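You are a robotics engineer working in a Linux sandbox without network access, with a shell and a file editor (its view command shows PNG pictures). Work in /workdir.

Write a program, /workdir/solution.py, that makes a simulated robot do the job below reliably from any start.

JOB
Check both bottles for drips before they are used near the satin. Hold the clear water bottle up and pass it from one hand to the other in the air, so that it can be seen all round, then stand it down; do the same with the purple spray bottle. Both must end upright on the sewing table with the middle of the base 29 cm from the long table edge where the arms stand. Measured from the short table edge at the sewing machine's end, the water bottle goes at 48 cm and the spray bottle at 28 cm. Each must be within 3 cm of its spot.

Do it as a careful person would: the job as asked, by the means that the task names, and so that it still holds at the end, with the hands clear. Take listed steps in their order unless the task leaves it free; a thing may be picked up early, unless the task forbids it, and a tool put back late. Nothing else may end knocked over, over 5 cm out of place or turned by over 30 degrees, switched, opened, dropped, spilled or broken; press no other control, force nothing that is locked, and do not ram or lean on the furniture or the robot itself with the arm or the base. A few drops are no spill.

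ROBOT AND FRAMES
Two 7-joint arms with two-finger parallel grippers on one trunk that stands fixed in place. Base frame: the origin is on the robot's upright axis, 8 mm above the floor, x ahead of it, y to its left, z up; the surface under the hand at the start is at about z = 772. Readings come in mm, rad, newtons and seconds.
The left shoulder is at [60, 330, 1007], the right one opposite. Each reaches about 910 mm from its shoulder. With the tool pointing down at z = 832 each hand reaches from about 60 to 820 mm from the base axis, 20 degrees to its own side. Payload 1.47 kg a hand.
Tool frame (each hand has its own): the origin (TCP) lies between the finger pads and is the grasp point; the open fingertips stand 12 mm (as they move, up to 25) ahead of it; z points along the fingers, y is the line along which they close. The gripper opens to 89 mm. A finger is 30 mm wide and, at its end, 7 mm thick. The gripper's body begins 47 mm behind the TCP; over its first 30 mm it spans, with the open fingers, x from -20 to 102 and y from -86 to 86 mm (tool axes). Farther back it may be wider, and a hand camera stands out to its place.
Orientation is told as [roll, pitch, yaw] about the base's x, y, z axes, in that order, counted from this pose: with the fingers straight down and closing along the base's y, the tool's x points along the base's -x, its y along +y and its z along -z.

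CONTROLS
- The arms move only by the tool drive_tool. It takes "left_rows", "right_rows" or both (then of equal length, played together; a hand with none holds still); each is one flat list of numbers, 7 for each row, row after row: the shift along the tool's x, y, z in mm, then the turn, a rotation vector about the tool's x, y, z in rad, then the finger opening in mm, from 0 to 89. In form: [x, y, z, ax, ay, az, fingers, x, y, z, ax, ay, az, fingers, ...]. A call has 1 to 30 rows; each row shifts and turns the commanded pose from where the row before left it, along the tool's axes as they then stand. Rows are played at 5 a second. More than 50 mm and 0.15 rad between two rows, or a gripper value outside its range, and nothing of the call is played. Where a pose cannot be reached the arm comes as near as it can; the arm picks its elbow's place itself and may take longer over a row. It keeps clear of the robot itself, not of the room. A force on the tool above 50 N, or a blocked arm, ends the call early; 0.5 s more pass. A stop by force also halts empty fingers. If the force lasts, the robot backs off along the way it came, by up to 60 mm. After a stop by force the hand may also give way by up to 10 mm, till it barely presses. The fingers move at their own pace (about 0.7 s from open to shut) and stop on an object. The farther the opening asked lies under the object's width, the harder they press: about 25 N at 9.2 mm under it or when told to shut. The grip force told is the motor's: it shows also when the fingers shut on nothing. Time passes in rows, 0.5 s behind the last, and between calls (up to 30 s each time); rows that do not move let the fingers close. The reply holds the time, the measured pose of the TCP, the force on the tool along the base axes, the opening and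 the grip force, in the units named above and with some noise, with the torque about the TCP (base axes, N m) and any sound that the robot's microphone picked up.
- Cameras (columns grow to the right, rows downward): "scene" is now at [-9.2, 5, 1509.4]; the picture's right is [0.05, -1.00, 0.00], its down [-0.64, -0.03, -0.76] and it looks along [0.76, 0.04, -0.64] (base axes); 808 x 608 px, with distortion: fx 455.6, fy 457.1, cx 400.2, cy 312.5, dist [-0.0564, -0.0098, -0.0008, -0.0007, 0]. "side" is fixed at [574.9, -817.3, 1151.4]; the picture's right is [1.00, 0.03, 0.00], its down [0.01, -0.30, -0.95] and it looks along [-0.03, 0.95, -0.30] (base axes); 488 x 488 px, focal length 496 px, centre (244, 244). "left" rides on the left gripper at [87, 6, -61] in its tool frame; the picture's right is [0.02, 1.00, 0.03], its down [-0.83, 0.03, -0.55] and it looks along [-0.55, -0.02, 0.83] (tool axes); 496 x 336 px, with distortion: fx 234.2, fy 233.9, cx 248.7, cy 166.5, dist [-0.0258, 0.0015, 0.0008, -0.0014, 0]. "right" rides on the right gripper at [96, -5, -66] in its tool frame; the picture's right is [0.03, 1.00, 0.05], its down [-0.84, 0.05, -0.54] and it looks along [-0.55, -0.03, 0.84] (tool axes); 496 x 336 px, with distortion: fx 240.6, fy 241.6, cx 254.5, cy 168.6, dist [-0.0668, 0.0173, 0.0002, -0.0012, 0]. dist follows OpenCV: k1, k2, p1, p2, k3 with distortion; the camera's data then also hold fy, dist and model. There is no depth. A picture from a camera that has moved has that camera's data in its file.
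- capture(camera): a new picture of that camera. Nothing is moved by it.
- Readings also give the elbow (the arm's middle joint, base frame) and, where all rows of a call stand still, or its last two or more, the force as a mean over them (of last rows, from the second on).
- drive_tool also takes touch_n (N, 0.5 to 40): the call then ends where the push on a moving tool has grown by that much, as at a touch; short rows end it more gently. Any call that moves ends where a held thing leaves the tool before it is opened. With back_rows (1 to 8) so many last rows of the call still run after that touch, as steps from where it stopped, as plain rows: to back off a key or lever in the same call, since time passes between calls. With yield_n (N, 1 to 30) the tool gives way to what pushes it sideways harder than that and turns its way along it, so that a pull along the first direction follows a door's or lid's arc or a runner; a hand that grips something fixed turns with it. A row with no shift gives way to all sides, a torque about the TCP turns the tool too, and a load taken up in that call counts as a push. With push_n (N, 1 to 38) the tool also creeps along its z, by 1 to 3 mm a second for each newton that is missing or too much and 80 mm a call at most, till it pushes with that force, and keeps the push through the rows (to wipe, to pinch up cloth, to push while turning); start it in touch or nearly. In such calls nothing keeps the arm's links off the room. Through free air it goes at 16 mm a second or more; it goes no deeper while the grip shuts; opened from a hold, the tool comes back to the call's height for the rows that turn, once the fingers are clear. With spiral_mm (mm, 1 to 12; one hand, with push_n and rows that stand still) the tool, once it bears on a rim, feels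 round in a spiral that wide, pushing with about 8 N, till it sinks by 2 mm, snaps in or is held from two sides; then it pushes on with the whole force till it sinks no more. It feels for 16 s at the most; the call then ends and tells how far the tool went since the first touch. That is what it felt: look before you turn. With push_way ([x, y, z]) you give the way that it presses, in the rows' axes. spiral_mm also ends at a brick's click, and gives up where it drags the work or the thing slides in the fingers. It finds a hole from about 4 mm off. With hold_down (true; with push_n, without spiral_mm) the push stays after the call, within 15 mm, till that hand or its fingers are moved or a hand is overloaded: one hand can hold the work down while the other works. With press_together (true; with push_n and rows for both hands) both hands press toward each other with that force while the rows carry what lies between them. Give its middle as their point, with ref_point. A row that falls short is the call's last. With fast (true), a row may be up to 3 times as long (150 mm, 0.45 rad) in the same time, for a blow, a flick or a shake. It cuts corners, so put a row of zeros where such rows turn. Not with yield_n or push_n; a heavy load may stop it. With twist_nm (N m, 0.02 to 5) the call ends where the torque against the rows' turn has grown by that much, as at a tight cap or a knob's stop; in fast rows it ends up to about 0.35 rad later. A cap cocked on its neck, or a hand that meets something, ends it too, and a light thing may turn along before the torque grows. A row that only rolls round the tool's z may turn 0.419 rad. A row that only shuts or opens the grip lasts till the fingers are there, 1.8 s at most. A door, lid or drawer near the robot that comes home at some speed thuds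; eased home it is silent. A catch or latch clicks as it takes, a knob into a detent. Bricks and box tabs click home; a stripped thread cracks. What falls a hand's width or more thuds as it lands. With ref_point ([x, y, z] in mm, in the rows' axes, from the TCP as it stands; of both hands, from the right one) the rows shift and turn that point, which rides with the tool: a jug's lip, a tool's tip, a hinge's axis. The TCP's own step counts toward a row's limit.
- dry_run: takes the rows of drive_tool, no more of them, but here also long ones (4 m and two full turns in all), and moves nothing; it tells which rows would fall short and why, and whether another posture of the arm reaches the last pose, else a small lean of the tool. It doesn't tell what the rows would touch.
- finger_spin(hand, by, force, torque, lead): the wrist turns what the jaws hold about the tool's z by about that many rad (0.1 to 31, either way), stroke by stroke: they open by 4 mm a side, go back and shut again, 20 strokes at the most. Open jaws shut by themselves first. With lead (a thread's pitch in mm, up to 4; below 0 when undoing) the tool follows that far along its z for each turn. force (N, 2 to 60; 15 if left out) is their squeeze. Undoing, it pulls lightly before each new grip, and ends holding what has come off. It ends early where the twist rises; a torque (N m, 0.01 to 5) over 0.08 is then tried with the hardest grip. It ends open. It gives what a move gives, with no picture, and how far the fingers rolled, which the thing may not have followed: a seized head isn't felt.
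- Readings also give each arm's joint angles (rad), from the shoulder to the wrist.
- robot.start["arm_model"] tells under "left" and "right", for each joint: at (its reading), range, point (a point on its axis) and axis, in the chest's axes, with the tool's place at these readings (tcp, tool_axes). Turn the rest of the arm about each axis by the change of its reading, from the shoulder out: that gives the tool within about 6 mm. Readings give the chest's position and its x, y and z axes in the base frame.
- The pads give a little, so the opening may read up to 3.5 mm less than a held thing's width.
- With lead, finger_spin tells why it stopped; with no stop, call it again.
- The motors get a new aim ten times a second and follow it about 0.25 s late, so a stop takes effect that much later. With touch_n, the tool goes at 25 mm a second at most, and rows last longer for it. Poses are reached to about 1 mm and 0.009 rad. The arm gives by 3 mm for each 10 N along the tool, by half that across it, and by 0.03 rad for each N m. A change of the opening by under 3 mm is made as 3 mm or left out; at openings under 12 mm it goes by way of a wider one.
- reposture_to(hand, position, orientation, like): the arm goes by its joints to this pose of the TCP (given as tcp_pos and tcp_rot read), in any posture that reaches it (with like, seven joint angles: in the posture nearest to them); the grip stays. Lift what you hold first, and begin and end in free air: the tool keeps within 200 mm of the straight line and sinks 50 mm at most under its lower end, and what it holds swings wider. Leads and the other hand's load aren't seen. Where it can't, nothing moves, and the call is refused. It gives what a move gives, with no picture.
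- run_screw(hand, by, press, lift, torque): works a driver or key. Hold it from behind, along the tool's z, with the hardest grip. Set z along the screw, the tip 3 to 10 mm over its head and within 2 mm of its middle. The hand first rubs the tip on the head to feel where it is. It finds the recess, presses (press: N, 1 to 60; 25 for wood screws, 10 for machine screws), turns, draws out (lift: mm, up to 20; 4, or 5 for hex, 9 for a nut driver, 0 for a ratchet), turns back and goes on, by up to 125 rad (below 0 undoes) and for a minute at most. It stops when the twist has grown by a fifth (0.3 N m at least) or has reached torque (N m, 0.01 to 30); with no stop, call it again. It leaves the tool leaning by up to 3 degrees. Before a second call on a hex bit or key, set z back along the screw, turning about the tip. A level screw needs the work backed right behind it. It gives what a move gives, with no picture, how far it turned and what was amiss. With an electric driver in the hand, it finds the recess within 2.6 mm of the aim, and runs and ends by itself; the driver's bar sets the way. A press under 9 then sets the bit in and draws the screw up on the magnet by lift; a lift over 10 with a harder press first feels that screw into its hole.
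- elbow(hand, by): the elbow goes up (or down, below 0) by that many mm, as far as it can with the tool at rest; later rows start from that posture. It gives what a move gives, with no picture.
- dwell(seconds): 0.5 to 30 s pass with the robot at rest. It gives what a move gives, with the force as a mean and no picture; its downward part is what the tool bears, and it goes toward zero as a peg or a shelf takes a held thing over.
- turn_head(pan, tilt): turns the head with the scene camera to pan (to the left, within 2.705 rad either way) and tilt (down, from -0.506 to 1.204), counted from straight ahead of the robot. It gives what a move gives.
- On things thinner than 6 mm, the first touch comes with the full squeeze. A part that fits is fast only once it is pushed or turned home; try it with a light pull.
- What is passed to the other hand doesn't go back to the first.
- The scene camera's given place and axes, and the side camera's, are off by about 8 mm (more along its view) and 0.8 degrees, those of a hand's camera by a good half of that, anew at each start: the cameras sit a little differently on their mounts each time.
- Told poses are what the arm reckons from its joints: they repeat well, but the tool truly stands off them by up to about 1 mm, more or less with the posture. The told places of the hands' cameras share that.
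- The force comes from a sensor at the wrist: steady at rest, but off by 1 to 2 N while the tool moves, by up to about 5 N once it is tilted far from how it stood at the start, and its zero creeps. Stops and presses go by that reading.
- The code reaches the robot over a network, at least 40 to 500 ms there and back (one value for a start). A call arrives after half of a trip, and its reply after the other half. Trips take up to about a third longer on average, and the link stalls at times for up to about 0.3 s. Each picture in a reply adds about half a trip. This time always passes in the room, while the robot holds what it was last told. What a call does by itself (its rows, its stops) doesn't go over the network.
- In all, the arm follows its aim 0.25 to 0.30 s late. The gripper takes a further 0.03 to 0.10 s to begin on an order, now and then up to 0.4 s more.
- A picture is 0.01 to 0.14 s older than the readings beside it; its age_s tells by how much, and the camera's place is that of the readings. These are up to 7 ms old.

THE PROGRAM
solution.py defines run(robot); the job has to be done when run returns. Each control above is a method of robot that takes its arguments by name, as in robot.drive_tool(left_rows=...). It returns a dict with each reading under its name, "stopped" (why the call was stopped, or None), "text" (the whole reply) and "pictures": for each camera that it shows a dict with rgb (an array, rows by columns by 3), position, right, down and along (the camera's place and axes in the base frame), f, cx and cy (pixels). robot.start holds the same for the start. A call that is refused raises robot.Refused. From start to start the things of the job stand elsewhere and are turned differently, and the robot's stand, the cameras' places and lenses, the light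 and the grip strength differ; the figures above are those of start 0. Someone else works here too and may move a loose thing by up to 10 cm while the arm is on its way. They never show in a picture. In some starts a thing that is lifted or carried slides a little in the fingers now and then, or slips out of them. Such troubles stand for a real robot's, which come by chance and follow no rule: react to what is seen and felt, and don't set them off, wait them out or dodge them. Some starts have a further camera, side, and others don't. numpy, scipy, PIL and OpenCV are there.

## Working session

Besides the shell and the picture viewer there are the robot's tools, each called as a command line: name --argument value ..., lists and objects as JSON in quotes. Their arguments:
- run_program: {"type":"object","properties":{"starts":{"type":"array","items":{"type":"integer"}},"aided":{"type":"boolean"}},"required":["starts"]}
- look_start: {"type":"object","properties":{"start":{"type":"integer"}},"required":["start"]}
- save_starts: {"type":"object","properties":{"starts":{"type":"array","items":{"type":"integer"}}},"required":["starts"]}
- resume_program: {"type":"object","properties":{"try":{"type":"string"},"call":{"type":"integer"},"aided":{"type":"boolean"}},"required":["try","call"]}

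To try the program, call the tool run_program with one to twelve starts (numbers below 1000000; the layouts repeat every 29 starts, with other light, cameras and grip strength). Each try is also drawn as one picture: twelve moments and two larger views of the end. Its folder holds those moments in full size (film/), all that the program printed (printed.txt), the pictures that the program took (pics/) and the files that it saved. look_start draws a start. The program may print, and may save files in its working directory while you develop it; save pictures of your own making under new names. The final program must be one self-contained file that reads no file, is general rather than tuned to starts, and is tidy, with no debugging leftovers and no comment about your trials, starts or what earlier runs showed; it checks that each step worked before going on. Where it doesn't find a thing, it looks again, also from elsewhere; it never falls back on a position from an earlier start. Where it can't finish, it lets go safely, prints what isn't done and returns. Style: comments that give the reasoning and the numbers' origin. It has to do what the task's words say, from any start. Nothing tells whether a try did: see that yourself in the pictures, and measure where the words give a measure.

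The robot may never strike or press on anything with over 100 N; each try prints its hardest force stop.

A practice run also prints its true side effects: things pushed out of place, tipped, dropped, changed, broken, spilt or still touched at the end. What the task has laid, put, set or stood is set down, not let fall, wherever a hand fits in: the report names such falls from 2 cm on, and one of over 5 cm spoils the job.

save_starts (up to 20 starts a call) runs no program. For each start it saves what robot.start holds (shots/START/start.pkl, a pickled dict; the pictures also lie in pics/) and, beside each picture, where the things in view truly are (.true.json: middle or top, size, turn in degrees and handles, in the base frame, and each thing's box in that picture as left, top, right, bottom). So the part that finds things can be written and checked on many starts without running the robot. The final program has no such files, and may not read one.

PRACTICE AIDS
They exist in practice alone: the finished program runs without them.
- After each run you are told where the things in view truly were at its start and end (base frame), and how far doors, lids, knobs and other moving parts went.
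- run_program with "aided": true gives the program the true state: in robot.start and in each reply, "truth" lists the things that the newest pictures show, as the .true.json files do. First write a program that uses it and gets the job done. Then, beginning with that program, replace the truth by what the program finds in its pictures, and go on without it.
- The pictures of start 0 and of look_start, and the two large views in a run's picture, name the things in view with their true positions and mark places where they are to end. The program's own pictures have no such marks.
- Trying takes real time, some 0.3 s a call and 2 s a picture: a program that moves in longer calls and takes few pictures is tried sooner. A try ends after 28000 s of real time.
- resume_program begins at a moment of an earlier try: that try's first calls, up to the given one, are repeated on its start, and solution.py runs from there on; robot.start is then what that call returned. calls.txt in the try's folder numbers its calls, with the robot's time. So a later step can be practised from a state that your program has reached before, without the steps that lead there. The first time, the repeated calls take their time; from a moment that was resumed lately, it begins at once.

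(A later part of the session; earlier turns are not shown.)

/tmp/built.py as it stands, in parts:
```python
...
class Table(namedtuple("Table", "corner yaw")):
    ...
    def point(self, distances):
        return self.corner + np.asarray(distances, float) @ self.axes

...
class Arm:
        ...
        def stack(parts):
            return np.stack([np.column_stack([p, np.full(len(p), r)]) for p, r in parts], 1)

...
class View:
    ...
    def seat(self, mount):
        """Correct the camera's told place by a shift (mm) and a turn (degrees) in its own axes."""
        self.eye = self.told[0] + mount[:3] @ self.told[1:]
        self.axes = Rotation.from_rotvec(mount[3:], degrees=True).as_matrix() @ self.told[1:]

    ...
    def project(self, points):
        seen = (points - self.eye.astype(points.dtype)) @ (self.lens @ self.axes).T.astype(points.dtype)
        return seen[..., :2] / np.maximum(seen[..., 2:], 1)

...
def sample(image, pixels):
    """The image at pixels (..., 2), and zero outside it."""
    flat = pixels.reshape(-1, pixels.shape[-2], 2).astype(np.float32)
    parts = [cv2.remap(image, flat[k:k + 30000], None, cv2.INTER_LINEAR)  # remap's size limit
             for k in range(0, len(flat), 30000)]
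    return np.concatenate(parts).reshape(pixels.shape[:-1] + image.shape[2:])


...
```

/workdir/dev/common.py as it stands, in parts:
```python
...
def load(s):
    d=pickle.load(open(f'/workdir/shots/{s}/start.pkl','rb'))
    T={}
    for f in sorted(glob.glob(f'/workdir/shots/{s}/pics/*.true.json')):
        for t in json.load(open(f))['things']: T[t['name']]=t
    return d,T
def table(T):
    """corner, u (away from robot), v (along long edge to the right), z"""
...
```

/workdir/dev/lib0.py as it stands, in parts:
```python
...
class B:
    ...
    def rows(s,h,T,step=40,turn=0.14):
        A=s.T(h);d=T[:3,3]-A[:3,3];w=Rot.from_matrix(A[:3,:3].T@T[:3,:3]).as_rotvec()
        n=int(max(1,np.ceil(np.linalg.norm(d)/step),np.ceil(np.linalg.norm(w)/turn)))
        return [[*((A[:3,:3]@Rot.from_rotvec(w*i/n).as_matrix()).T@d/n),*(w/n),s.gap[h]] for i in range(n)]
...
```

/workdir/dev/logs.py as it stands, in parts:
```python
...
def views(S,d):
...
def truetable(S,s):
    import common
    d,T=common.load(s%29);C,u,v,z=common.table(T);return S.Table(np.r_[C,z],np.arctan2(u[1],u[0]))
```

```bash
cd /workdir && cat src/40_plan.py src/60_robot.py dev/aided.py dev/logwrap.py dev/mk.py dev/logs.py dev/common.py
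```

```text
# ------------------------------------------------------------------ planning

STANDOFF = 90.0   # from here the fingertips are 45 mm short of a bottle, and it fills the picture
LIFT = 100.0      # a bottle rises and sinks straight by this much, clear of what lies about

# One hand's part: its grip, the bottle's pose on the table, and the arm's postures at STANDOFF
# from the bottle on the table and from the bottle in the air.
Part = namedtuple("Part", "side grip stand near_table near_air")
Plan = namedtuple("Plan", "giver taker air score")


def best_postures(arm, stands, grips, floor, obstacles, keep):
    """The roomiest ways for an arm to hold a bottle on the table, and to come and go there.

    Gives the numbers of the chosen stands and grips, the postures at the bottle and at
    STANDOFF, and the room.
    """
    tools = stands @ grips
    joints, number = arm.postures(tools)
    if not len(joints):
        return number, joints, joints, np.zeros(0)
    near, room = arm.follow(joints, backed(tools[number], STANDOFF), floor, obstacles)
    room = np.minimum(room, arm.room(joints, floor, obstacles))
    chosen = []
    for k in np.argsort(-room):
        if room[k] > 0 and len(chosen) < keep and all(
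                np.abs(joints[k] - joints[c]).max() > 0.5 for c in chosen):
            chosen.append(k)
    return number[chosen], joints[chosen], near[chosen], room[chosen]


def best_parts(arm, side, bottle, stands, grips, airs, floor, obstacles):
    """For each pose in the air, the best part that carries the bottle between it and the table."""
    number, joints, near, room = best_postures(arm, stands, grips, floor, obstacles, 8)
    best = [(-np.inf, None, None)] * len(airs)
    for k, start, near_table, start_room in zip(number, joints, near, room):
        load = placed(np.linalg.inv(grips[k]), bottle.balls)
        lifted, lift_room = arm.follow(start[None], shifted(stands[k] @ grips[k], LIFT * UP)[None],
                                       floor, obstacles)
        held, way_room = arm.follow(np.repeat(lifted, len(airs), 0), airs @ grips[k],
                                    floor, obstacles, load)
        near_air, back_room = arm.follow(held, backed(airs @ grips[k], STANDOFF), floor, obstacles)
        least = np.minimum(np.minimum(way_room, back_room), min(start_room, lift_room[0]))
        for a in range(len(airs)):
            if least[a] > best[a][0]:
                best[a] = least[a], Part(side, grips[k], stands[k], near_table, near_air[a]), held[a]
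    return best


def plan_pass(arms, table, bottle, obstacles):
    """Choose the hands, the grips and the place of the handover that leave the most room."""
    picks = bottle.picks()
    stands, grips = np.array([p.bottle for p in picks]), np.array([p.grip for p in picks])
    ends = list(itertools.product([upright(table.point(bottle.spot), yaw)
                                   for yaw in np.radians(np.arange(0, 360, 15))], picks[0].takes))
    best = None
    for giver in SIDES:
        taker = OTHER[giver]
        # The bottle is held up over the bare part of the table, well inside its edges. The
        # taking hand points across the robot, toward the other arm.
        take = picks[0].takes[0]
        across = -arms[taker].mirror * np.pi / 2 - np.arctan2(take[1, 2], take[0, 2])
        options = list(itertools.product((280, 380, 480), (160, 230, 300),
                                         arms[taker].mirror * np.radians((-30, 0, 30, 90, 110))))
        airs = np.array([upright(table.point((250, along)) + height * UP, across + turn)
                         for along, height, turn in options])
        gives = best_parts(arms[giver], giver, bottle, stands, grips, airs, table.height + 20, obstacles)
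        if all(part is None for _, part, _ in gives):
            continue
        takes = best_parts(arms[taker], taker, bottle, np.array([e[0] for e in ends]),
                           np.array([e[1] for e in ends]), airs, table.height, obstacles)
        for (_, height, turn), air, give, take in zip(options, airs, gives, takes):
            room = min(give[0], take[0])
            if room <= 0:
                continue
            # The fingers pass close by design; the rest of the two arms has to stay apart.
            room = min(room, gap_between(arms[giver].body(give[2])[0, len(FINGER_BALLS):],
                                         arms[taker].body(take[2])[0, len(FINGER_BALLS):]))
            score = min(room, 40) - height / 30 - abs(turn)
            if room > 0 and (best is None or score > best.score):
                best = Plan(give[1], take[1], air, score)
    if best is None:
        raise Trouble(f"no way was found to reach and pass the {bottle.name}")
    return best


# ------------------------------------------------------------ moving the robot

class Hands:
    """The robot's controls and its latest readings."""

    def __init__(self, robot):
        self.robot = robot
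        self.readings = robot.start
        self.arms = {side: Arm(robot.start, side) for side in SIDES}
        self.opening = {side: OPEN for side in SIDES}

    def call(self, control, **arguments):
        try:
            reply = getattr(self.robot, control)(**arguments)
        except self.robot.Refused as refusal:
            raise Trouble(f"{control} was refused: {refusal}") from refusal
        if "time" in reply:
            self.readings = reply
        return reply

    def read(self, side, name):
        return np.array(self.readings[f"{side}_{name}"], float)

    def tool(self, side):
        axes = Rotation.from_euler("xyz", self.read(side, "tcp_rot")).as_matrix() @ TOOL_DOWN
        return pose(self.read(side, "tcp_pos"), axes)

    def joints(self, side):
        return self.read(side, "joint angles")

    def body(self, side):
        return self.arms[side].body(self.joints(side))[0]

    def look(self, camera):
        return self.call("capture", camera=camera)["pictures"][camera]

    def move(self, side, goal, speed=200.0, touch=None):
        """Move the tool straight to a pose (mm/s); gives why it stopped early, or None."""
        poses = [self.tool(side)]
        poses += between(poses[0], goal, speed / 5, 0.12, eased=touch is None)  # 5 rows a second
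        rows = []
        for before, after in zip(poses, poses[1:]):
            shift, turn = difference(before, after)
            rows.append([*shift @ before[:3, :3], *turn @ before[:3, :3], self.opening[side]])
        guard = {} if touch is None else {"touch_n": touch}
        for first in range(0, len(rows), 30):
            flat = [float(value) for row in rows[first:first + 30] for value in row]
            stopped = self.call("drive_tool", **{f"{side}_rows": flat}, **guard)["stopped"]
            if stopped:
                return stopped
        shift, turn = difference(self.tool(side), goal)
        if np.linalg.norm(shift) > 8 or np.linalg.norm(turn) > 0.06:
            return "the pose was not reached"
        return None

    def fingers(self, side, opening):
        self.opening[side] = float(opening)
        self.call("drive_tool", **{f"{side}_rows": ([0.0] * 6 + [self.opening[side]]) * 3})
        return float(self.read(side, "finger_gap"))

    def swing(self, side, posture, floor, obstacles):
        """Take an empty hand to a posture by its joints, round the obstacles and the other arm."""
        arm, start = self.arms[side], self.joints(side)
        for end in arm.route(start, posture, floor, np.vstack([obstacles, self.body(OTHER[side])])):
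            # In steps of 0.8 rad the tool stays in the corridor that reposture_to allows.
            steps = int(np.abs(end - start).max() / 0.8) + 1
            for joints in np.linspace(start, end, steps + 1)[1:]:
                tool = arm.frames(joints[None])[0][0]
                with warnings.catch_warnings():
                    warnings.simplefilter("ignore")  # level fingers: any of the equal angle sets does
                    angles = Rotation.from_matrix(tool[:3, :3] @ TOOL_DOWN).as_euler("xyz")
                reply = self.call("reposture_to", hand=side, position=tool[:3, 3].tolist(),
                                  orientation=angles.tolist(), like=joints.tolist())
                if reply["stopped"]:
                    raise Trouble(f"the {side} arm was stopped: {reply['stopped']}")
            start = end


def gaze(eye, target):
    d = unit(np.array(target, float) - eye)
    R = aim(np.degrees(np.arctan2(d[1], d[0])), np.degrees(np.arcsin(-d[2])) - 33)
    return pose(eye - R @ [92, 0, -64], R)

def run(robot):
    H = Hands(robot); TR = {}
    def upd(r):
        for t in r.get('truth', []): TR[t['name']] = t
    def snap(*cams):
        for c in cams: upd(H.call('capture', camera=c))
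    upd(robot.start)
    tb = TR['table behind the tape measure']; th = np.radians(tb['yaw'] - 89.6)
    table = Table(np.array(tb['top']), th); table = Table(table.point((-304.6, -379.4)), th); z = table.height
    water, spray = WaterBottle(), SprayBottle()
    def true(b):
        t = TR['water bottle' if b is water else 'small spray bottle']
        if b is spray: b.scale = t['size'][2] / 230
        c = np.array(t['centre']) - t['size'][2] / 2 * UP
        return upright(c, np.radians(t['yaw'] + 180)) @ pose([-8.5 * (b is spray), 0, 0])
    def tell(tag, b):
        t = TR['water bottle' if b is water else 'small spray bottle']
        print(tag, 't', H.readings['time'], t['centre'], t.get('yaw'), t.get('tilt'), *[(s[0], float(H.read(s, 'finger_gap')), float(H.read(s, 'grasp_force')), H.read(s, 'force').tolist()) for s in SIDES])
    def obst(*bs): return np.vstack([placed(b.pose, b.balls) for b in bs])
    for b in (water, spray): b.pose = true(b)
    def go(side, T):
        arm = H.arms[side]; q0 = H.joints(side); q, _ = arm.postures(T[None], 80)
        q1, miss = arm.reach(q0[None], T[None], 25)
        if miss[0] < 1: q = np.vstack([q, q1])
        sc = np.minimum(arm.room(q, z, obst(water, spray)), 40) - 10 * np.linalg.norm(q - q0, axis=1)
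        H.swing(side, q[np.argmax(sc)], z, obst(water, spray))
    def park(side):
        m = H.arms[side].mirror
        go(side, gaze(np.array([400., 60 + 340 * m, 1280]), [520, 60, z]))
    H.call('turn_head', pan=0.1, tilt=0.85)
    for s in SIDES:
        T = H.tool(s); H.move(s, shifted(T, (1180 - T[2, 3]) * UP))
    for s in SIDES: park(s)
    snap('scene', 'left', 'right')
    go('left', gaze(np.array([300., 300, 1220]), [340, 260, z])); snap('left')
    go('right', gaze(np.array([300., -200, 1220]), [340, -160, z])); snap('right')
    for s in SIDES:
        m = H.arms[s].mirror
        go(s, gaze(np.array([590., 40 + 200 * m, 1200]), [800, 40, z + 100]))
    snap('left', 'right')
    for s in SIDES: park(s)
    for b, o in ((water, spray), (spray, water)):
        for attempt in range(3):
            snap('scene'); b.pose = true(b); o.pose = true(o); tell('plan', b)
            if TR['water bottle' if b is water else 'small spray bottle']['tilt'] > 20: break
            P = plan_pass(H.arms, table, b, obst(o)); g, t = P.giver, P.taker
            print(b.name, g.side, P.score)
            H.swing(g.side, g.near_table, z, obst(b, o)); snap(g.side, 'scene'); tell('standoff', b)
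            if np.linalg.norm(true(b)[:3, 3] - b.pose[:3, 3]) > 6:
                print('MOVED'); b.pose = true(b); park(g.side); continue
            r = H.move(g.side, g.stand @ g.grip, 100); snap(g.side); tell('at', b)
            if np.linalg.norm(true(b)[:3, 3] - b.pose[:3, 3]) > 6:
                print('MOVED late'); H.move(g.side, backed(H.tool(g.side), STANDOFF)); b.pose = true(b); park(g.side); continue
            def lost(tag):
                print('LOST', tag); snap('scene'); tell('lost', b); H.call('dwell', seconds=2); snap('scene', 'left', 'right'); tell('lost', b)
                print(TR['water bottle' if b is water else 'small spray bottle'])
                for s in SIDES: H.fingers(s, OPEN)
                b.pose = true(b)
                for s in SIDES:
                    H.move(s, backed(H.tool(s), STANDOFF)); park(s)
                snap('scene', 'left', 'right')
            H.fingers(g.side, 48 if b is water else 10); snap(g.side); tell('gripped', b)
            if H.move(g.side, shifted(H.tool(g.side), LIFT * UP), 120): lost('lift'); continue
            snap(g.side); tell('lifted', b)
            if H.move(g.side, P.air @ g.grip, 150): lost('carry'); continue
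            snap(g.side, 'scene', t.side); tell('air', b)
            b.pose = P.air
            try: H.swing(t.side, t.near_air, z, obst(b, o))
            except Trouble as e: lost(str(e)); continue
            snap(t.side, g.side, 'scene'); tell('air2', b); print('  air off', true(b)[:3, 3] - P.air[:3, 3])
            if H.move(t.side, P.air @ t.grip, 100): lost('approach'); continue
            snap(t.side)
            H.fingers(t.side, 48 if b is water else 38); snap('scene'); tell('both', b)
            H.fingers(g.side, OPEN)
            if H.move(g.side, backed(H.tool(g.side), STANDOFF), 120): lost('retreat'); continue
            snap(g.side, t.side, 'scene'); tell('passed', b)
            try: park(g.side)
            except Trouble as e: lost(str(e)); continue
            if H.move(t.side, shifted(t.stand @ t.grip, LIFT * UP), 150): lost('carry2'); continue
            if H.move(t.side, shifted(t.stand @ t.grip, 40 * UP), 100): lost('sink'); continue
            snap(g.side, t.side, 'scene'); tell('over', b)
            r = H.move(t.side, shifted(t.stand @ t.grip, -10 * UP), 12, touch=3.0); snap(t.side); tell('down', b)
            print('  down off', H.tool(t.side)[:3, 3] - (t.stand @ t.grip)[:3, 3])
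            H.fingers(t.side, OPEN); H.move(t.side, backed(H.tool(t.side), STANDOFF), 100); snap(t.side, 'scene'); tell('placed', b)
            print('  posture drift', np.abs(H.joints(t.side) - t.near_table).max().round(2))
            b.pose = true(b); print('  RESULT', table.distances(b.pose[:3, 3])); park(t.side)
            break
    snap('scene', 'left', 'right')


_run = run
def run(robot):
    import pickle
    log = []
    class Spy:
        start = robot.start
        Refused = robot.Refused
        def __getattr__(self, name):
            def f(**k):
                try:
                    r = getattr(robot, name)(**k)
                except robot.Refused as e:
                    print('REFUSED', name, e); raise
                keep = dict(r)
                keep['pictures'] = {c: dict(p, rgb=cv2.imencode('.png', p['rgb'])[1]) for c, p in r['pictures'].items()}
                log.append((name, k, keep))
                odd = [l for l in r['text'].split('\n') if not l.startswith(('time', 'left_', 'right_', 'chest', 'head', 'taken', 'left joints allow', 'right joints allow'))]
                if odd: print('   [%d %s t=%s]' % (len(log), name, r.get('time')), ' | '.join(odd)[:260])
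                if name == 'reposture_to':
                    e = np.abs(np.array(r[k['hand'] + '_joint angles']) - k['like']).max()
                    if e > 0.15: print('   posture off', round(e, 2))
                return r
            return f
    np.set_printoptions(precision=1, suppress=True, linewidth=200)
    import contextlib
    try:
        with open('out.txt', 'w') as out, contextlib.redirect_stdout(out):
            _run(Spy())
    finally:
        pickle.dump((robot.start, log), open('log.pkl', 'wb'))
import glob,types
def build(upto='99'):
    return ''.join(open(f).read() for f in sorted(glob.glob('/workdir/src/*.py')) if f.split('/')[-1][:2]<=upto)
def mod(upto='99'):
    open('/tmp/built.py','w').write(build(upto))
    m=types.ModuleType('sol');exec(compile(build(upto),'/tmp/built.py','exec'),m.__dict__);return m
import pickle,cv2,glob,numpy as np
def readlog(d,decode=True):
    st,log=pickle.load(open(d+'/log.pkl','rb'))
    if decode:
        for n,k,r in log:
            for p in r['pictures'].values(): p['rgb']=cv2.imdecode(p['rgb'],1)
    return st,log
def views(S,d):
    st,log=readlog(d);last=st;arms={h:S.Arm(st,h) for h in S.SIDES};out=[]
    for i,(n,k,r) in enumerate(log):
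        if 'time' in r: last=r
        if n=='capture':
            c=k['camera'];v=S.View(c,r['pictures'][c],np.vstack([arms[h].body(np.array(last[h+'_joint angles']))[0] for h in S.SIDES]))
            v.cam=c;v.i=i;v.truth={t['name']:t for t in r.get('truth',[])};v.last=last;out.append(v)
    st['views']=[S.View(c,st['pictures'][c],np.vstack([arms[h].body(np.array(st[h+'_joint angles']))[0] for h in S.SIDES])) for c in S.SIDES]
    return st,out
def truetable(S,s):
    import common
    d,T=common.load(s%29);C,u,v,z=common.table(T);return S.Table(np.r_[C,z],np.arctan2(u[1],u[0]))
import pickle,json,glob,numpy as np,os
def load(s):
    d=pickle.load(open(f'/workdir/shots/{s}/start.pkl','rb'))
    T={}
    for f in sorted(glob.glob(f'/workdir/shots/{s}/pics/*.true.json')):
        for t in json.load(open(f))['things']: T[t['name']]=t
    return d,T
def table(T):
    """corner, u (away from robot), v (along long edge to the right), z"""
    tb=T['table behind the tape measure']; w=np.array(T['water bottle']['centre'][:2]); t=np.array(tb['top'][:2])
    c=np.array(T['lower satin facing']['own_corners'])[:,:2] if 'lower satin facing' in T else None
    a0=np.arctan2(-18+75,830-574); a=np.arctan2(*(w-t)[::-1])
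    th0=-np.arctan2(571-548,26+173)
    th=th0+a-a0
    def uv(th): return np.array([np.cos(th),np.sin(th)]),np.array([np.sin(th),-np.cos(th)])
    u0,v0=uv(th0); C0=np.array([571,26])-290*u0-280*v0
    r=np.array([574,-75])-C0
    u,v=uv(th)
    return t-(r@u0)*u-(r@v0)*v,u,v,tb['top'][2]
```

View /workdir/start0/pics/000_scene.png

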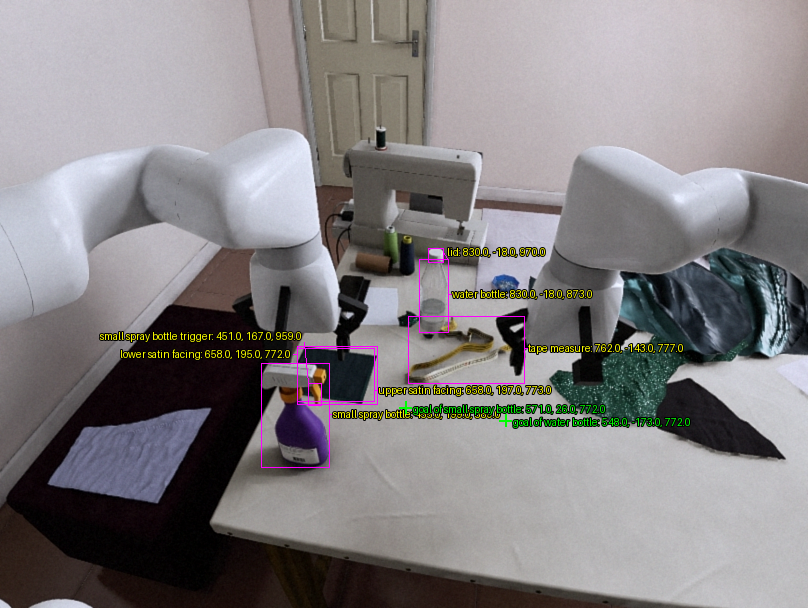

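```bash
cd /workdir && ls runs/005_start8 runs/005_start8/pics | head -80; cat runs/005_start8/out.txt | cut -c1-260; cat dev/tcal.py dev/twat.py dev/sheet.py; grep -n "def picks" -A16 runs/005_start1/solution.py; nproc
```

```text
runs/005_start8:
calls.txt
film
film.png
log.pkl
out.txt
pics
printed.txt
solution.py

runs/005_start8/pics:
000_left.json
000_left.png
000_right.json
000_right.png
000_scene.json
000_scene.png
000_side.json
000_side.png
009_scene.json
009_scene.png
010_left.json
010_left.png
011_right.json
011_right.png
013_left.json
013_left.png
015_right.json
015_right.png
022_left.json
022_left.png
023_right.json
023_right.png
029_scene.json
029_scene.png
033_left.json
033_left.png
034_scene.json
034_scene.png
036_left.json
036_left.png
039_left.json
039_left.png
041_left.json
041_left.png
044_left.json
044_left.png
045_scene.json
045_scene.png
046_right.json
046_right.png
051_right.json
051_right.png
052_left.json
052_left.png
053_scene.json
053_scene.png
055_right.json
055_right.png
057_scene.json
057_scene.png
060_left.json
060_left.png
061_right.json
061_right.png
062_scene.json
062_scene.png
068_left.json
068_left.png
069_right.json
069_right.png
070_scene.json
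070_scene.png
072_right.json
072_right.png
076_right.json
076_right.png
077_scene.json
077_scene.png
082_scene.json
plan t 31.1 [796.0, 117.0, 885.0] 90.0 0 ('l', 88.7, 0.1, [-0.5, 0.1, -0.2]) ('r', 88.7, 0.2, [0.3, -0.1, 0.3])
water bottle left 34.666666666666664
standoff t 39.2 [796.0, 117.0, 885.0] 90.0 0 ('l', 88.7, 0.1, [-0.2, 0.0, 0.2]) ('r', 88.7, 0.1, [-0.3, -0.3, 0.0])
at t 43.0 [796.0, 117.0, 885.0] 90.0 0 ('l', 88.7, 0.0, [-0.4, 0.1, -0.1]) ('r', 88.7, 0.0, [-0.3, -0.2, 0.0])
gripped t 45.0 [797.0, 116.0, 885.0] 90.0 0 ('l', 55.1, 17.3, [-0.6, 0.4, 2.6]) ('r', 88.7, 0.1, [-0.3, -0.3, 0.0])
lifted t 47.5 [797.0, 116.0, 982.0] 94.0 0 ('l', 54.8, 16.9, [-0.1, -0.1, -1.9]) ('r', 88.7, 0.1, [-0.2, -0.2, 0.0])
air t 52.0 [493.0, 128.0, 1042.0] 68.0 0 ('l', 54.8, 15.6, [-0.4, -0.1, -1.8]) ('r', 88.7, 0.1, [-0.2, 0.1, 0.1])
air2 t 57.9 [493.0, 128.0, 1042.0] 68.0 0 ('l', 54.8, 15.5, [-0.3, -0.4, -1.9]) ('r', 88.7, 0.0, [-0.3, -0.1, 0.3])
  air off [-0.7 -1.  -3.5]
both t 63.3 [493.0, 128.0, 1042.0] 69.0 0 ('l', 54.5, 14.2, [-1.8, 0.3, -1.9]) ('r', 54.5, 14.7, [1.1, -0.8, 0.1])
passed t 67.3 [493.0, 128.0, 1042.0] 69.0 0 ('l', 88.7, 0.0, [-0.3, 0.0, 0.0]) ('r', 54.8, 15.1, [0.0, -0.1, 0.1])
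over t 77.5 [535.0, -72.0, 923.0] 100.0 0 ('l', 88.7, 0.0, [-0.3, 0.0, 0.0]) ('r', 54.5, 14.7, [-0.7, -0.3, 0.6])
   [62 drive_tool t=82.9] stopped in row 18 (right hand): the force on the tool changed by as much as was asked; the commanded pose now lies on the row's line, as far along as the tool got
down t 82.9 [536.0, -72.0, 885.0] 100.0 0 ('l', 88.7, 0.2, [-0.2, 0.0, 0.0]) ('r', 54.5, 15.2, [0.0, 0.1, 0.3])
  down off [ 0.3 -0.6  2.5]
placed t 87.5 [535.0, -72.0, 885.0] 100.0 0 ('l', 88.7, 0.1, [-0.1, 0.0, 0.0]) ('r', 88.7, 0.1, [-0.4, -0.1, 0.2])
  posture drift 0.02
  RESULT [289.9 481.3]
plan t 93.4 [311.0, 143.0, 892.0] 90.0 0 ('l', 88.7, 0.1, [-0.3, 0.2, -0.1]) ('r', 88.7, 0.0, [-0.1, -0.4, 0.0])
spray bottle left 32.7468044894729
standoff t 100.3 [311.0, 143.0, 892.0] 90.0 0 ('l', 88.7, 0.0, [-0.1, 0.3, -0.2]) ('r', 88.7, 0.0, [-0.4, 0.1, 0.1])
at t 103.3 [311.0, 143.0, 892.0] 90.0 0 ('l', 88.7, 0.0, [0.0, -0.1, -0.1]) ('r', 88.7, 0.0, [-0.3, 0.2, 0.1])
gripped t 105.6 [311.0, 143.0, 892.0] 90.0 0 ('l', 22.9, 24.9, [-0.3, -0.1, 0.0]) ('r', 88.7, 0.2, [-0.4, 0.0, 0.2])
lifted t 108.1 [311.0, 144.0, 991.0] 90.0 0 ('l', 22.9, 24.5, [-0.1, 0.2, -5.1]) ('r', 88.7, 0.1, [-0.2, 0.0, 0.3])
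   [82 drive_tool t=111.6] heard: thud | stopped in row 13 (left hand): the held thing left the tool; the commanded pose is now the measured one
LOST carry
lost t 111.6 [362.0, 15.0, 805.0] 131.0 94 ('l', 9.6, 0.0, [0.1, 0.3, -0.6]) ('r', 88.7, 0.1, [-0.1, -0.2, 0.3])
lost t 114.7 [362.0, 14.0, 805.0] 128.0 95 ('l', 9.6, 0.1, [0.0, 0.2, -0.7]) ('r', 88.7, 0.1, [-0.1, -0.1, 0.3])
{'name': 'small spray bottle', 'centre': [362.0, 14.0, 805.0], 'size': [95.0, 50.0, 216.0], 'yaw': 128.0, 'tilt': 95, 'foot_top_z': [770.0, 840.0]}
plan t 127.4 [362.0, 14.0, 805.0] 128.0 95 ('l', 88.7, 0.0, [-0.1, 0.2, -0.3]) ('r', 88.7, 0.1, [-0.1, 0.0, 0.1])
from logs import *;from mk import *;S=mod('30');import common,time
np.set_printoptions(precision=1,suppress=True,linewidth=200)
w=S.WaterBottle();CAL={}
for s in range(1,13):
    st,V=views(S,f'../runs/005_start{s}');tt=truetable(S,s);t0=time.time()
    r=S.rough_table(V[:3],780.);U=st['views']+V[:7]
    n=sum(len(m[1]) for m in S.shared_marks(U,r))
    z,M=S.calibrate(U,r);dt=time.time()-t0;CAL[s]=M
    for v in V: v.seat(M[v.camera])
    e=S.exact_table(V[3:5],S.Table(np.r_[r.corner[:2],z],r.yaw))
    f=lambda t:np.r_[tt.distances(t.point((290,280)))-(290,280),tt.distances(t.point((290,480)))-(290,480)] if t else None
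    o=[]
    for v in [V[k] for k in (0,1,2,5,6,8,-3,-2,-1)]:
        t=v.truth.get('water bottle')
        G=np.stack(np.meshgrid(np.arange(-30,30,1.),np.arange(-30,30,1.),[0]),-1).reshape(-1,3);B=G+[*t['centre'][:2],z]
        m=w.match(v,B,np.tile(S.UP,(len(B),1)));k=m.argmax();o.append('%.2f(%2.0f)'%(m[k],np.linalg.norm(G[k])))
    print(s,n,'dz %.1f'%(z-tt.height),f(e),*o,M['left'],'%.1fs'%dt)
pickle.dump(CAL,open('cal.pkl','wb'))
from logs import *;from mk import *;S=mod('30');import common,time
np.set_printoptions(precision=1,suppress=True,linewidth=200)
w=S.WaterBottle()
for s in range(1,13):
    st,V=views(S,f'../runs/005_start{s}');tt=truetable(S,s);o=[]
    G=np.stack(np.meshgrid(np.arange(30,720,4.),np.arange(30,750,4.),indexing='ij'),-1).reshape(-1,2);B=tt.point(G)
    for v in [V[k] for k in (0,1,2,5,6,8,-3,-2,-1)]:
        t=v.truth.get('water bottle');t0=time.time()
        m=w.match(v,B,np.tile(S.UP,(len(B),1)))
        if not t: o.append('   -/%.2f     '%m.max());continue
        d=np.linalg.norm(B[:,:2]-t['centre'][:2],axis=1);k=np.argmax(m*(d<30))
        o.append('%.2f/%.2f(%2.0f)'%(m[k],m[d>45].max(),d[k]))
    print(s,*o,'%.1fs'%(time.time()-t0))
import sys,cv2,numpy as np
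def sheet(files,cols,out,scale=1):
    ims=[cv2.imread(f) for f in files]
    ims=[cv2.resize(i,None,fx=scale,fy=scale,interpolation=cv2.INTER_AREA if scale<1 else cv2.INTER_CUBIC) for i in ims]
    h=max(i.shape[0] for i in ims);w=max(i.shape[1] for i in ims)
    rows=(len(ims)+cols-1)//cols
    S=np.zeros((rows*h,cols*w,3),np.uint8)
    for k,(i,f) in enumerate(zip(ims,files)):
        i=i.copy();cv2.putText(i,f.replace('pics/','')[-30:],(3,12),0,0.4,(0,255,0),1)
        S[k//cols*h:k//cols*h+i.shape[0],k%cols*w:k%cols*w+i.shape[1]]=i
    cv2.imwrite(out,S)
if __name__=='__main__':
    sheet(sys.argv[4:],int(sys.argv[2]),sys.argv[1],float(sys.argv[3]))
288:    def picks(self):
289-        # The body is round, so any heading will do. Its straight part ends 130 mm up: the
290-        # 30 mm wide fingers fit on it one pair above the other, from opposite sides.
291-        takes = [pose((5, 0, 62), aim(180, pitch)) for pitch in (12, 18)]
292-        return [Pick(upright(self.pose[:3, 3], yaw), pose((-5, 0, 114), aim(0, pitch)), takes)
293-                for yaw in np.radians(np.arange(-120, 121, 10)) for pitch in (5, 15)]
294-
295-
296-class SprayBottle(Bottle):
297-    """Its x points along the nozzle; it is thin along y."""
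298-    name = "spray bottle"
299-    spot = (290.0, 280.0)
300-    BALLS = np.array([(x, 0, z, 30) for x in (-16, 16) for z in (22, 52, 80)] + [
301-        (0, 0, 112, 30), (0, 0, 145, 17), (0, 0, 174, 20),                      # shoulder to collar
302-        (-33, 0, 195, 14), (-22, 0, 213, 21), (3, 0, 213, 21), (28, 0, 215, 19),  # head
303-        (50, 0, 215, 14), (38, 0, 187, 11), (43, 0, 163, 11)], float)           # nozzle, trigger
304-
305:    def picks(self):
306-        # From above by the flat sides of the head, where the bottle hangs straight: the tips
307-        # end over the collar, and the fingers stay 20 mm behind the trigger.
308-        takes = [pose((12 * way, 0, 75), aim(90 + 90 * way, 8)) for way in (-1, 1)]
309-        return [Pick(self.pose, pose((-4, 0, 230 * self.scale - 13), aim(heading, pitch)), takes)
310-                for heading, pitch in ((0, 45), (0, 70), (180, 80))]
311-
312-
313-# ------------------------------------------------------------------ planning
314-
315-STANDOFF = 90.0   # from here the fingertips are 45 mm short of a bottle, and it fills the picture
316-LIFT = 100.0      # a bottle rises and sinks straight by this much, clear of what lies about
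317-
318-# One hand's part: its grip, the bottle's pose on the table, and the arm's postures at STANDOFF
319-# from the bottle on the table and from the bottle in the air.
320-Part = namedtuple("Part", "side grip stand near_table near_air")
321-Plan = namedtuple("Plan", "giver taker air score")
2
```

```bash
cd /workdir/dev && cat > t0.py <<'E'
import common,numpy as np,collections
names=collections.Counter()
for s in range(40):
    d,T=common.load(s);C,u,v,z=common.table(T)
    names.update(T.keys())
    if s<29:
        f=lambda n:(int((np.array(T[n]['centre'][:2])-C)@u),int((np.array(T[n]['centre'][:2])-C)@v)) if n in T and 'centre' in T[n] else None
        print(s,T['water bottle']['size'],f('tape measure'),f('lower satin facing'),f('small spray bottle'),T.get('small spray bottle',{}).get('yaw'))
print(names)
E
python t0.py; cat > t1.py <<'E'
from logs import *;from mk import *;S=mod('30');import pickle
CAL=pickle.load(open('cal.pkl','rb'));rows=[]
for s in (2,7):
    st,V=views(S,f'../runs/005_start{s}');tt=truetable(S,s);r=[]
    G=np.stack(np.meshgrid(np.arange(1100,-100,-3.),np.arange(-100,1400,3.),indexing='ij'),-1)
    for v in (V[0],V[2],V[6]):
        v.seat(CAL[s][v.camera]);im=S.sample(v.rgb,v.project(tt.point(G))).astype(np.uint8).copy()
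        im[(G[...,0]%200<3)|(G[...,1]%200<3)]=(255,0,0);r.append(im)
    rows.append(np.hstack(r))
cv2.imwrite('/tmp/a.png',np.vstack(rows)[...,::-1])
E
python t1.py
```

```text
0 [62.0, 62.0, 203.0] (499, 425) (357, 102) (154, 121) 83.0
1 [62.0, 62.0, 203.0] None (355, 101) (190, 105) 83.0
2 [62.0, 62.0, 203.0] (499, 425) (356, 101) (276, 280) 91.0
3 [62.0, 62.0, 203.0] (498, 425) (356, 102) (242, 81) 87.0
4 [62.0, 62.0, 203.0] None (355, 102) (70, 94) 92.0
5 [62.0, 62.0, 203.0] None (356, 101) (169, 147) 89.0
6 [62.0, 62.0, 203.0] (499, 426) (356, 101) (223, 239) 93.0
7 [62.0, 62.0, 203.0] (498, 426) (357, 101) (110, 106) 87.0
8 [62.0, 62.0, 203.0] (498, 425) (356, 102) (67, 265) 90.0
9 [62.0, 62.0, 203.0] None (356, 102) (37, 230) 86.0
10 [62.0, 62.0, 203.0] None (356, 101) (118, 56) 86.0
11 [62.0, 62.0, 203.0] None (356, 100) (187, 278) 85.0
12 [62.0, 62.0, 203.0] None (355, 102) (174, 223) 93.0
13 [62.0, 62.0, 203.0] None (355, 102) (90, 234) 95.0
14 [62.0, 62.0, 203.0] None (356, 101) (173, 118) 84.0
15 [62.0, 62.0, 203.0] (498, 426) (355, 101) (162, 48) 92.0
16 [62.0, 62.0, 203.0] (499, 426) None (154, 45) 88.0
17 [62.0, 62.0, 203.0] (498, 425) (356, 101) (269, 282) 85.0
18 [62.0, 62.0, 203.0] None (357, 101) (127, 214) 93.0
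19 [62.0, 62.0, 203.0] None None (200, 51) 84.0
20 [62.0, 62.0, 203.0] None (356, 101) (241, 83) 89.0
21 [62.0, 62.0, 203.0] (499, 426) (356, 101) (109, 228) 92.0
22 [62.0, 62.0, 203.0] None (356, 101) (50, 157) 92.0
23 [62.0, 62.0, 203.0] None (355, 101) (243, 140) 88.0
24 [62.0, 62.0, 203.0] None (356, 100) (152, 235) 92.0
25 [62.0, 62.0, 203.0] None (357, 101) (223, 282) 90.0
26 [62.0, 62.0, 203.0] None (356, 101) (249, 180) 94.0
27 [62.0, 62.0, 203.0] None (356, 102) (259, 244) 90.0
28 [62.0, 62.0, 203.0] None (356, 101) (96, 262) 90.0
Counter({'water bottle': 40, 'table behind the tape measure': 40, 'small spray bottle': 40, 'small spray bottle trigger': 40, 'upper satin facing': 38, 'lower satin facing': 38, 'lid': 27, 'tape measure': 17, 'dark trimming': 13, 'glitter sleeve piece': 3, 'glitter edged snippet': 3, 'black crepe offcut': 3, 'glitter trimming': 2, 'white paper slip': 2, 'phone': 2, 'phone wallet case': 2})
```

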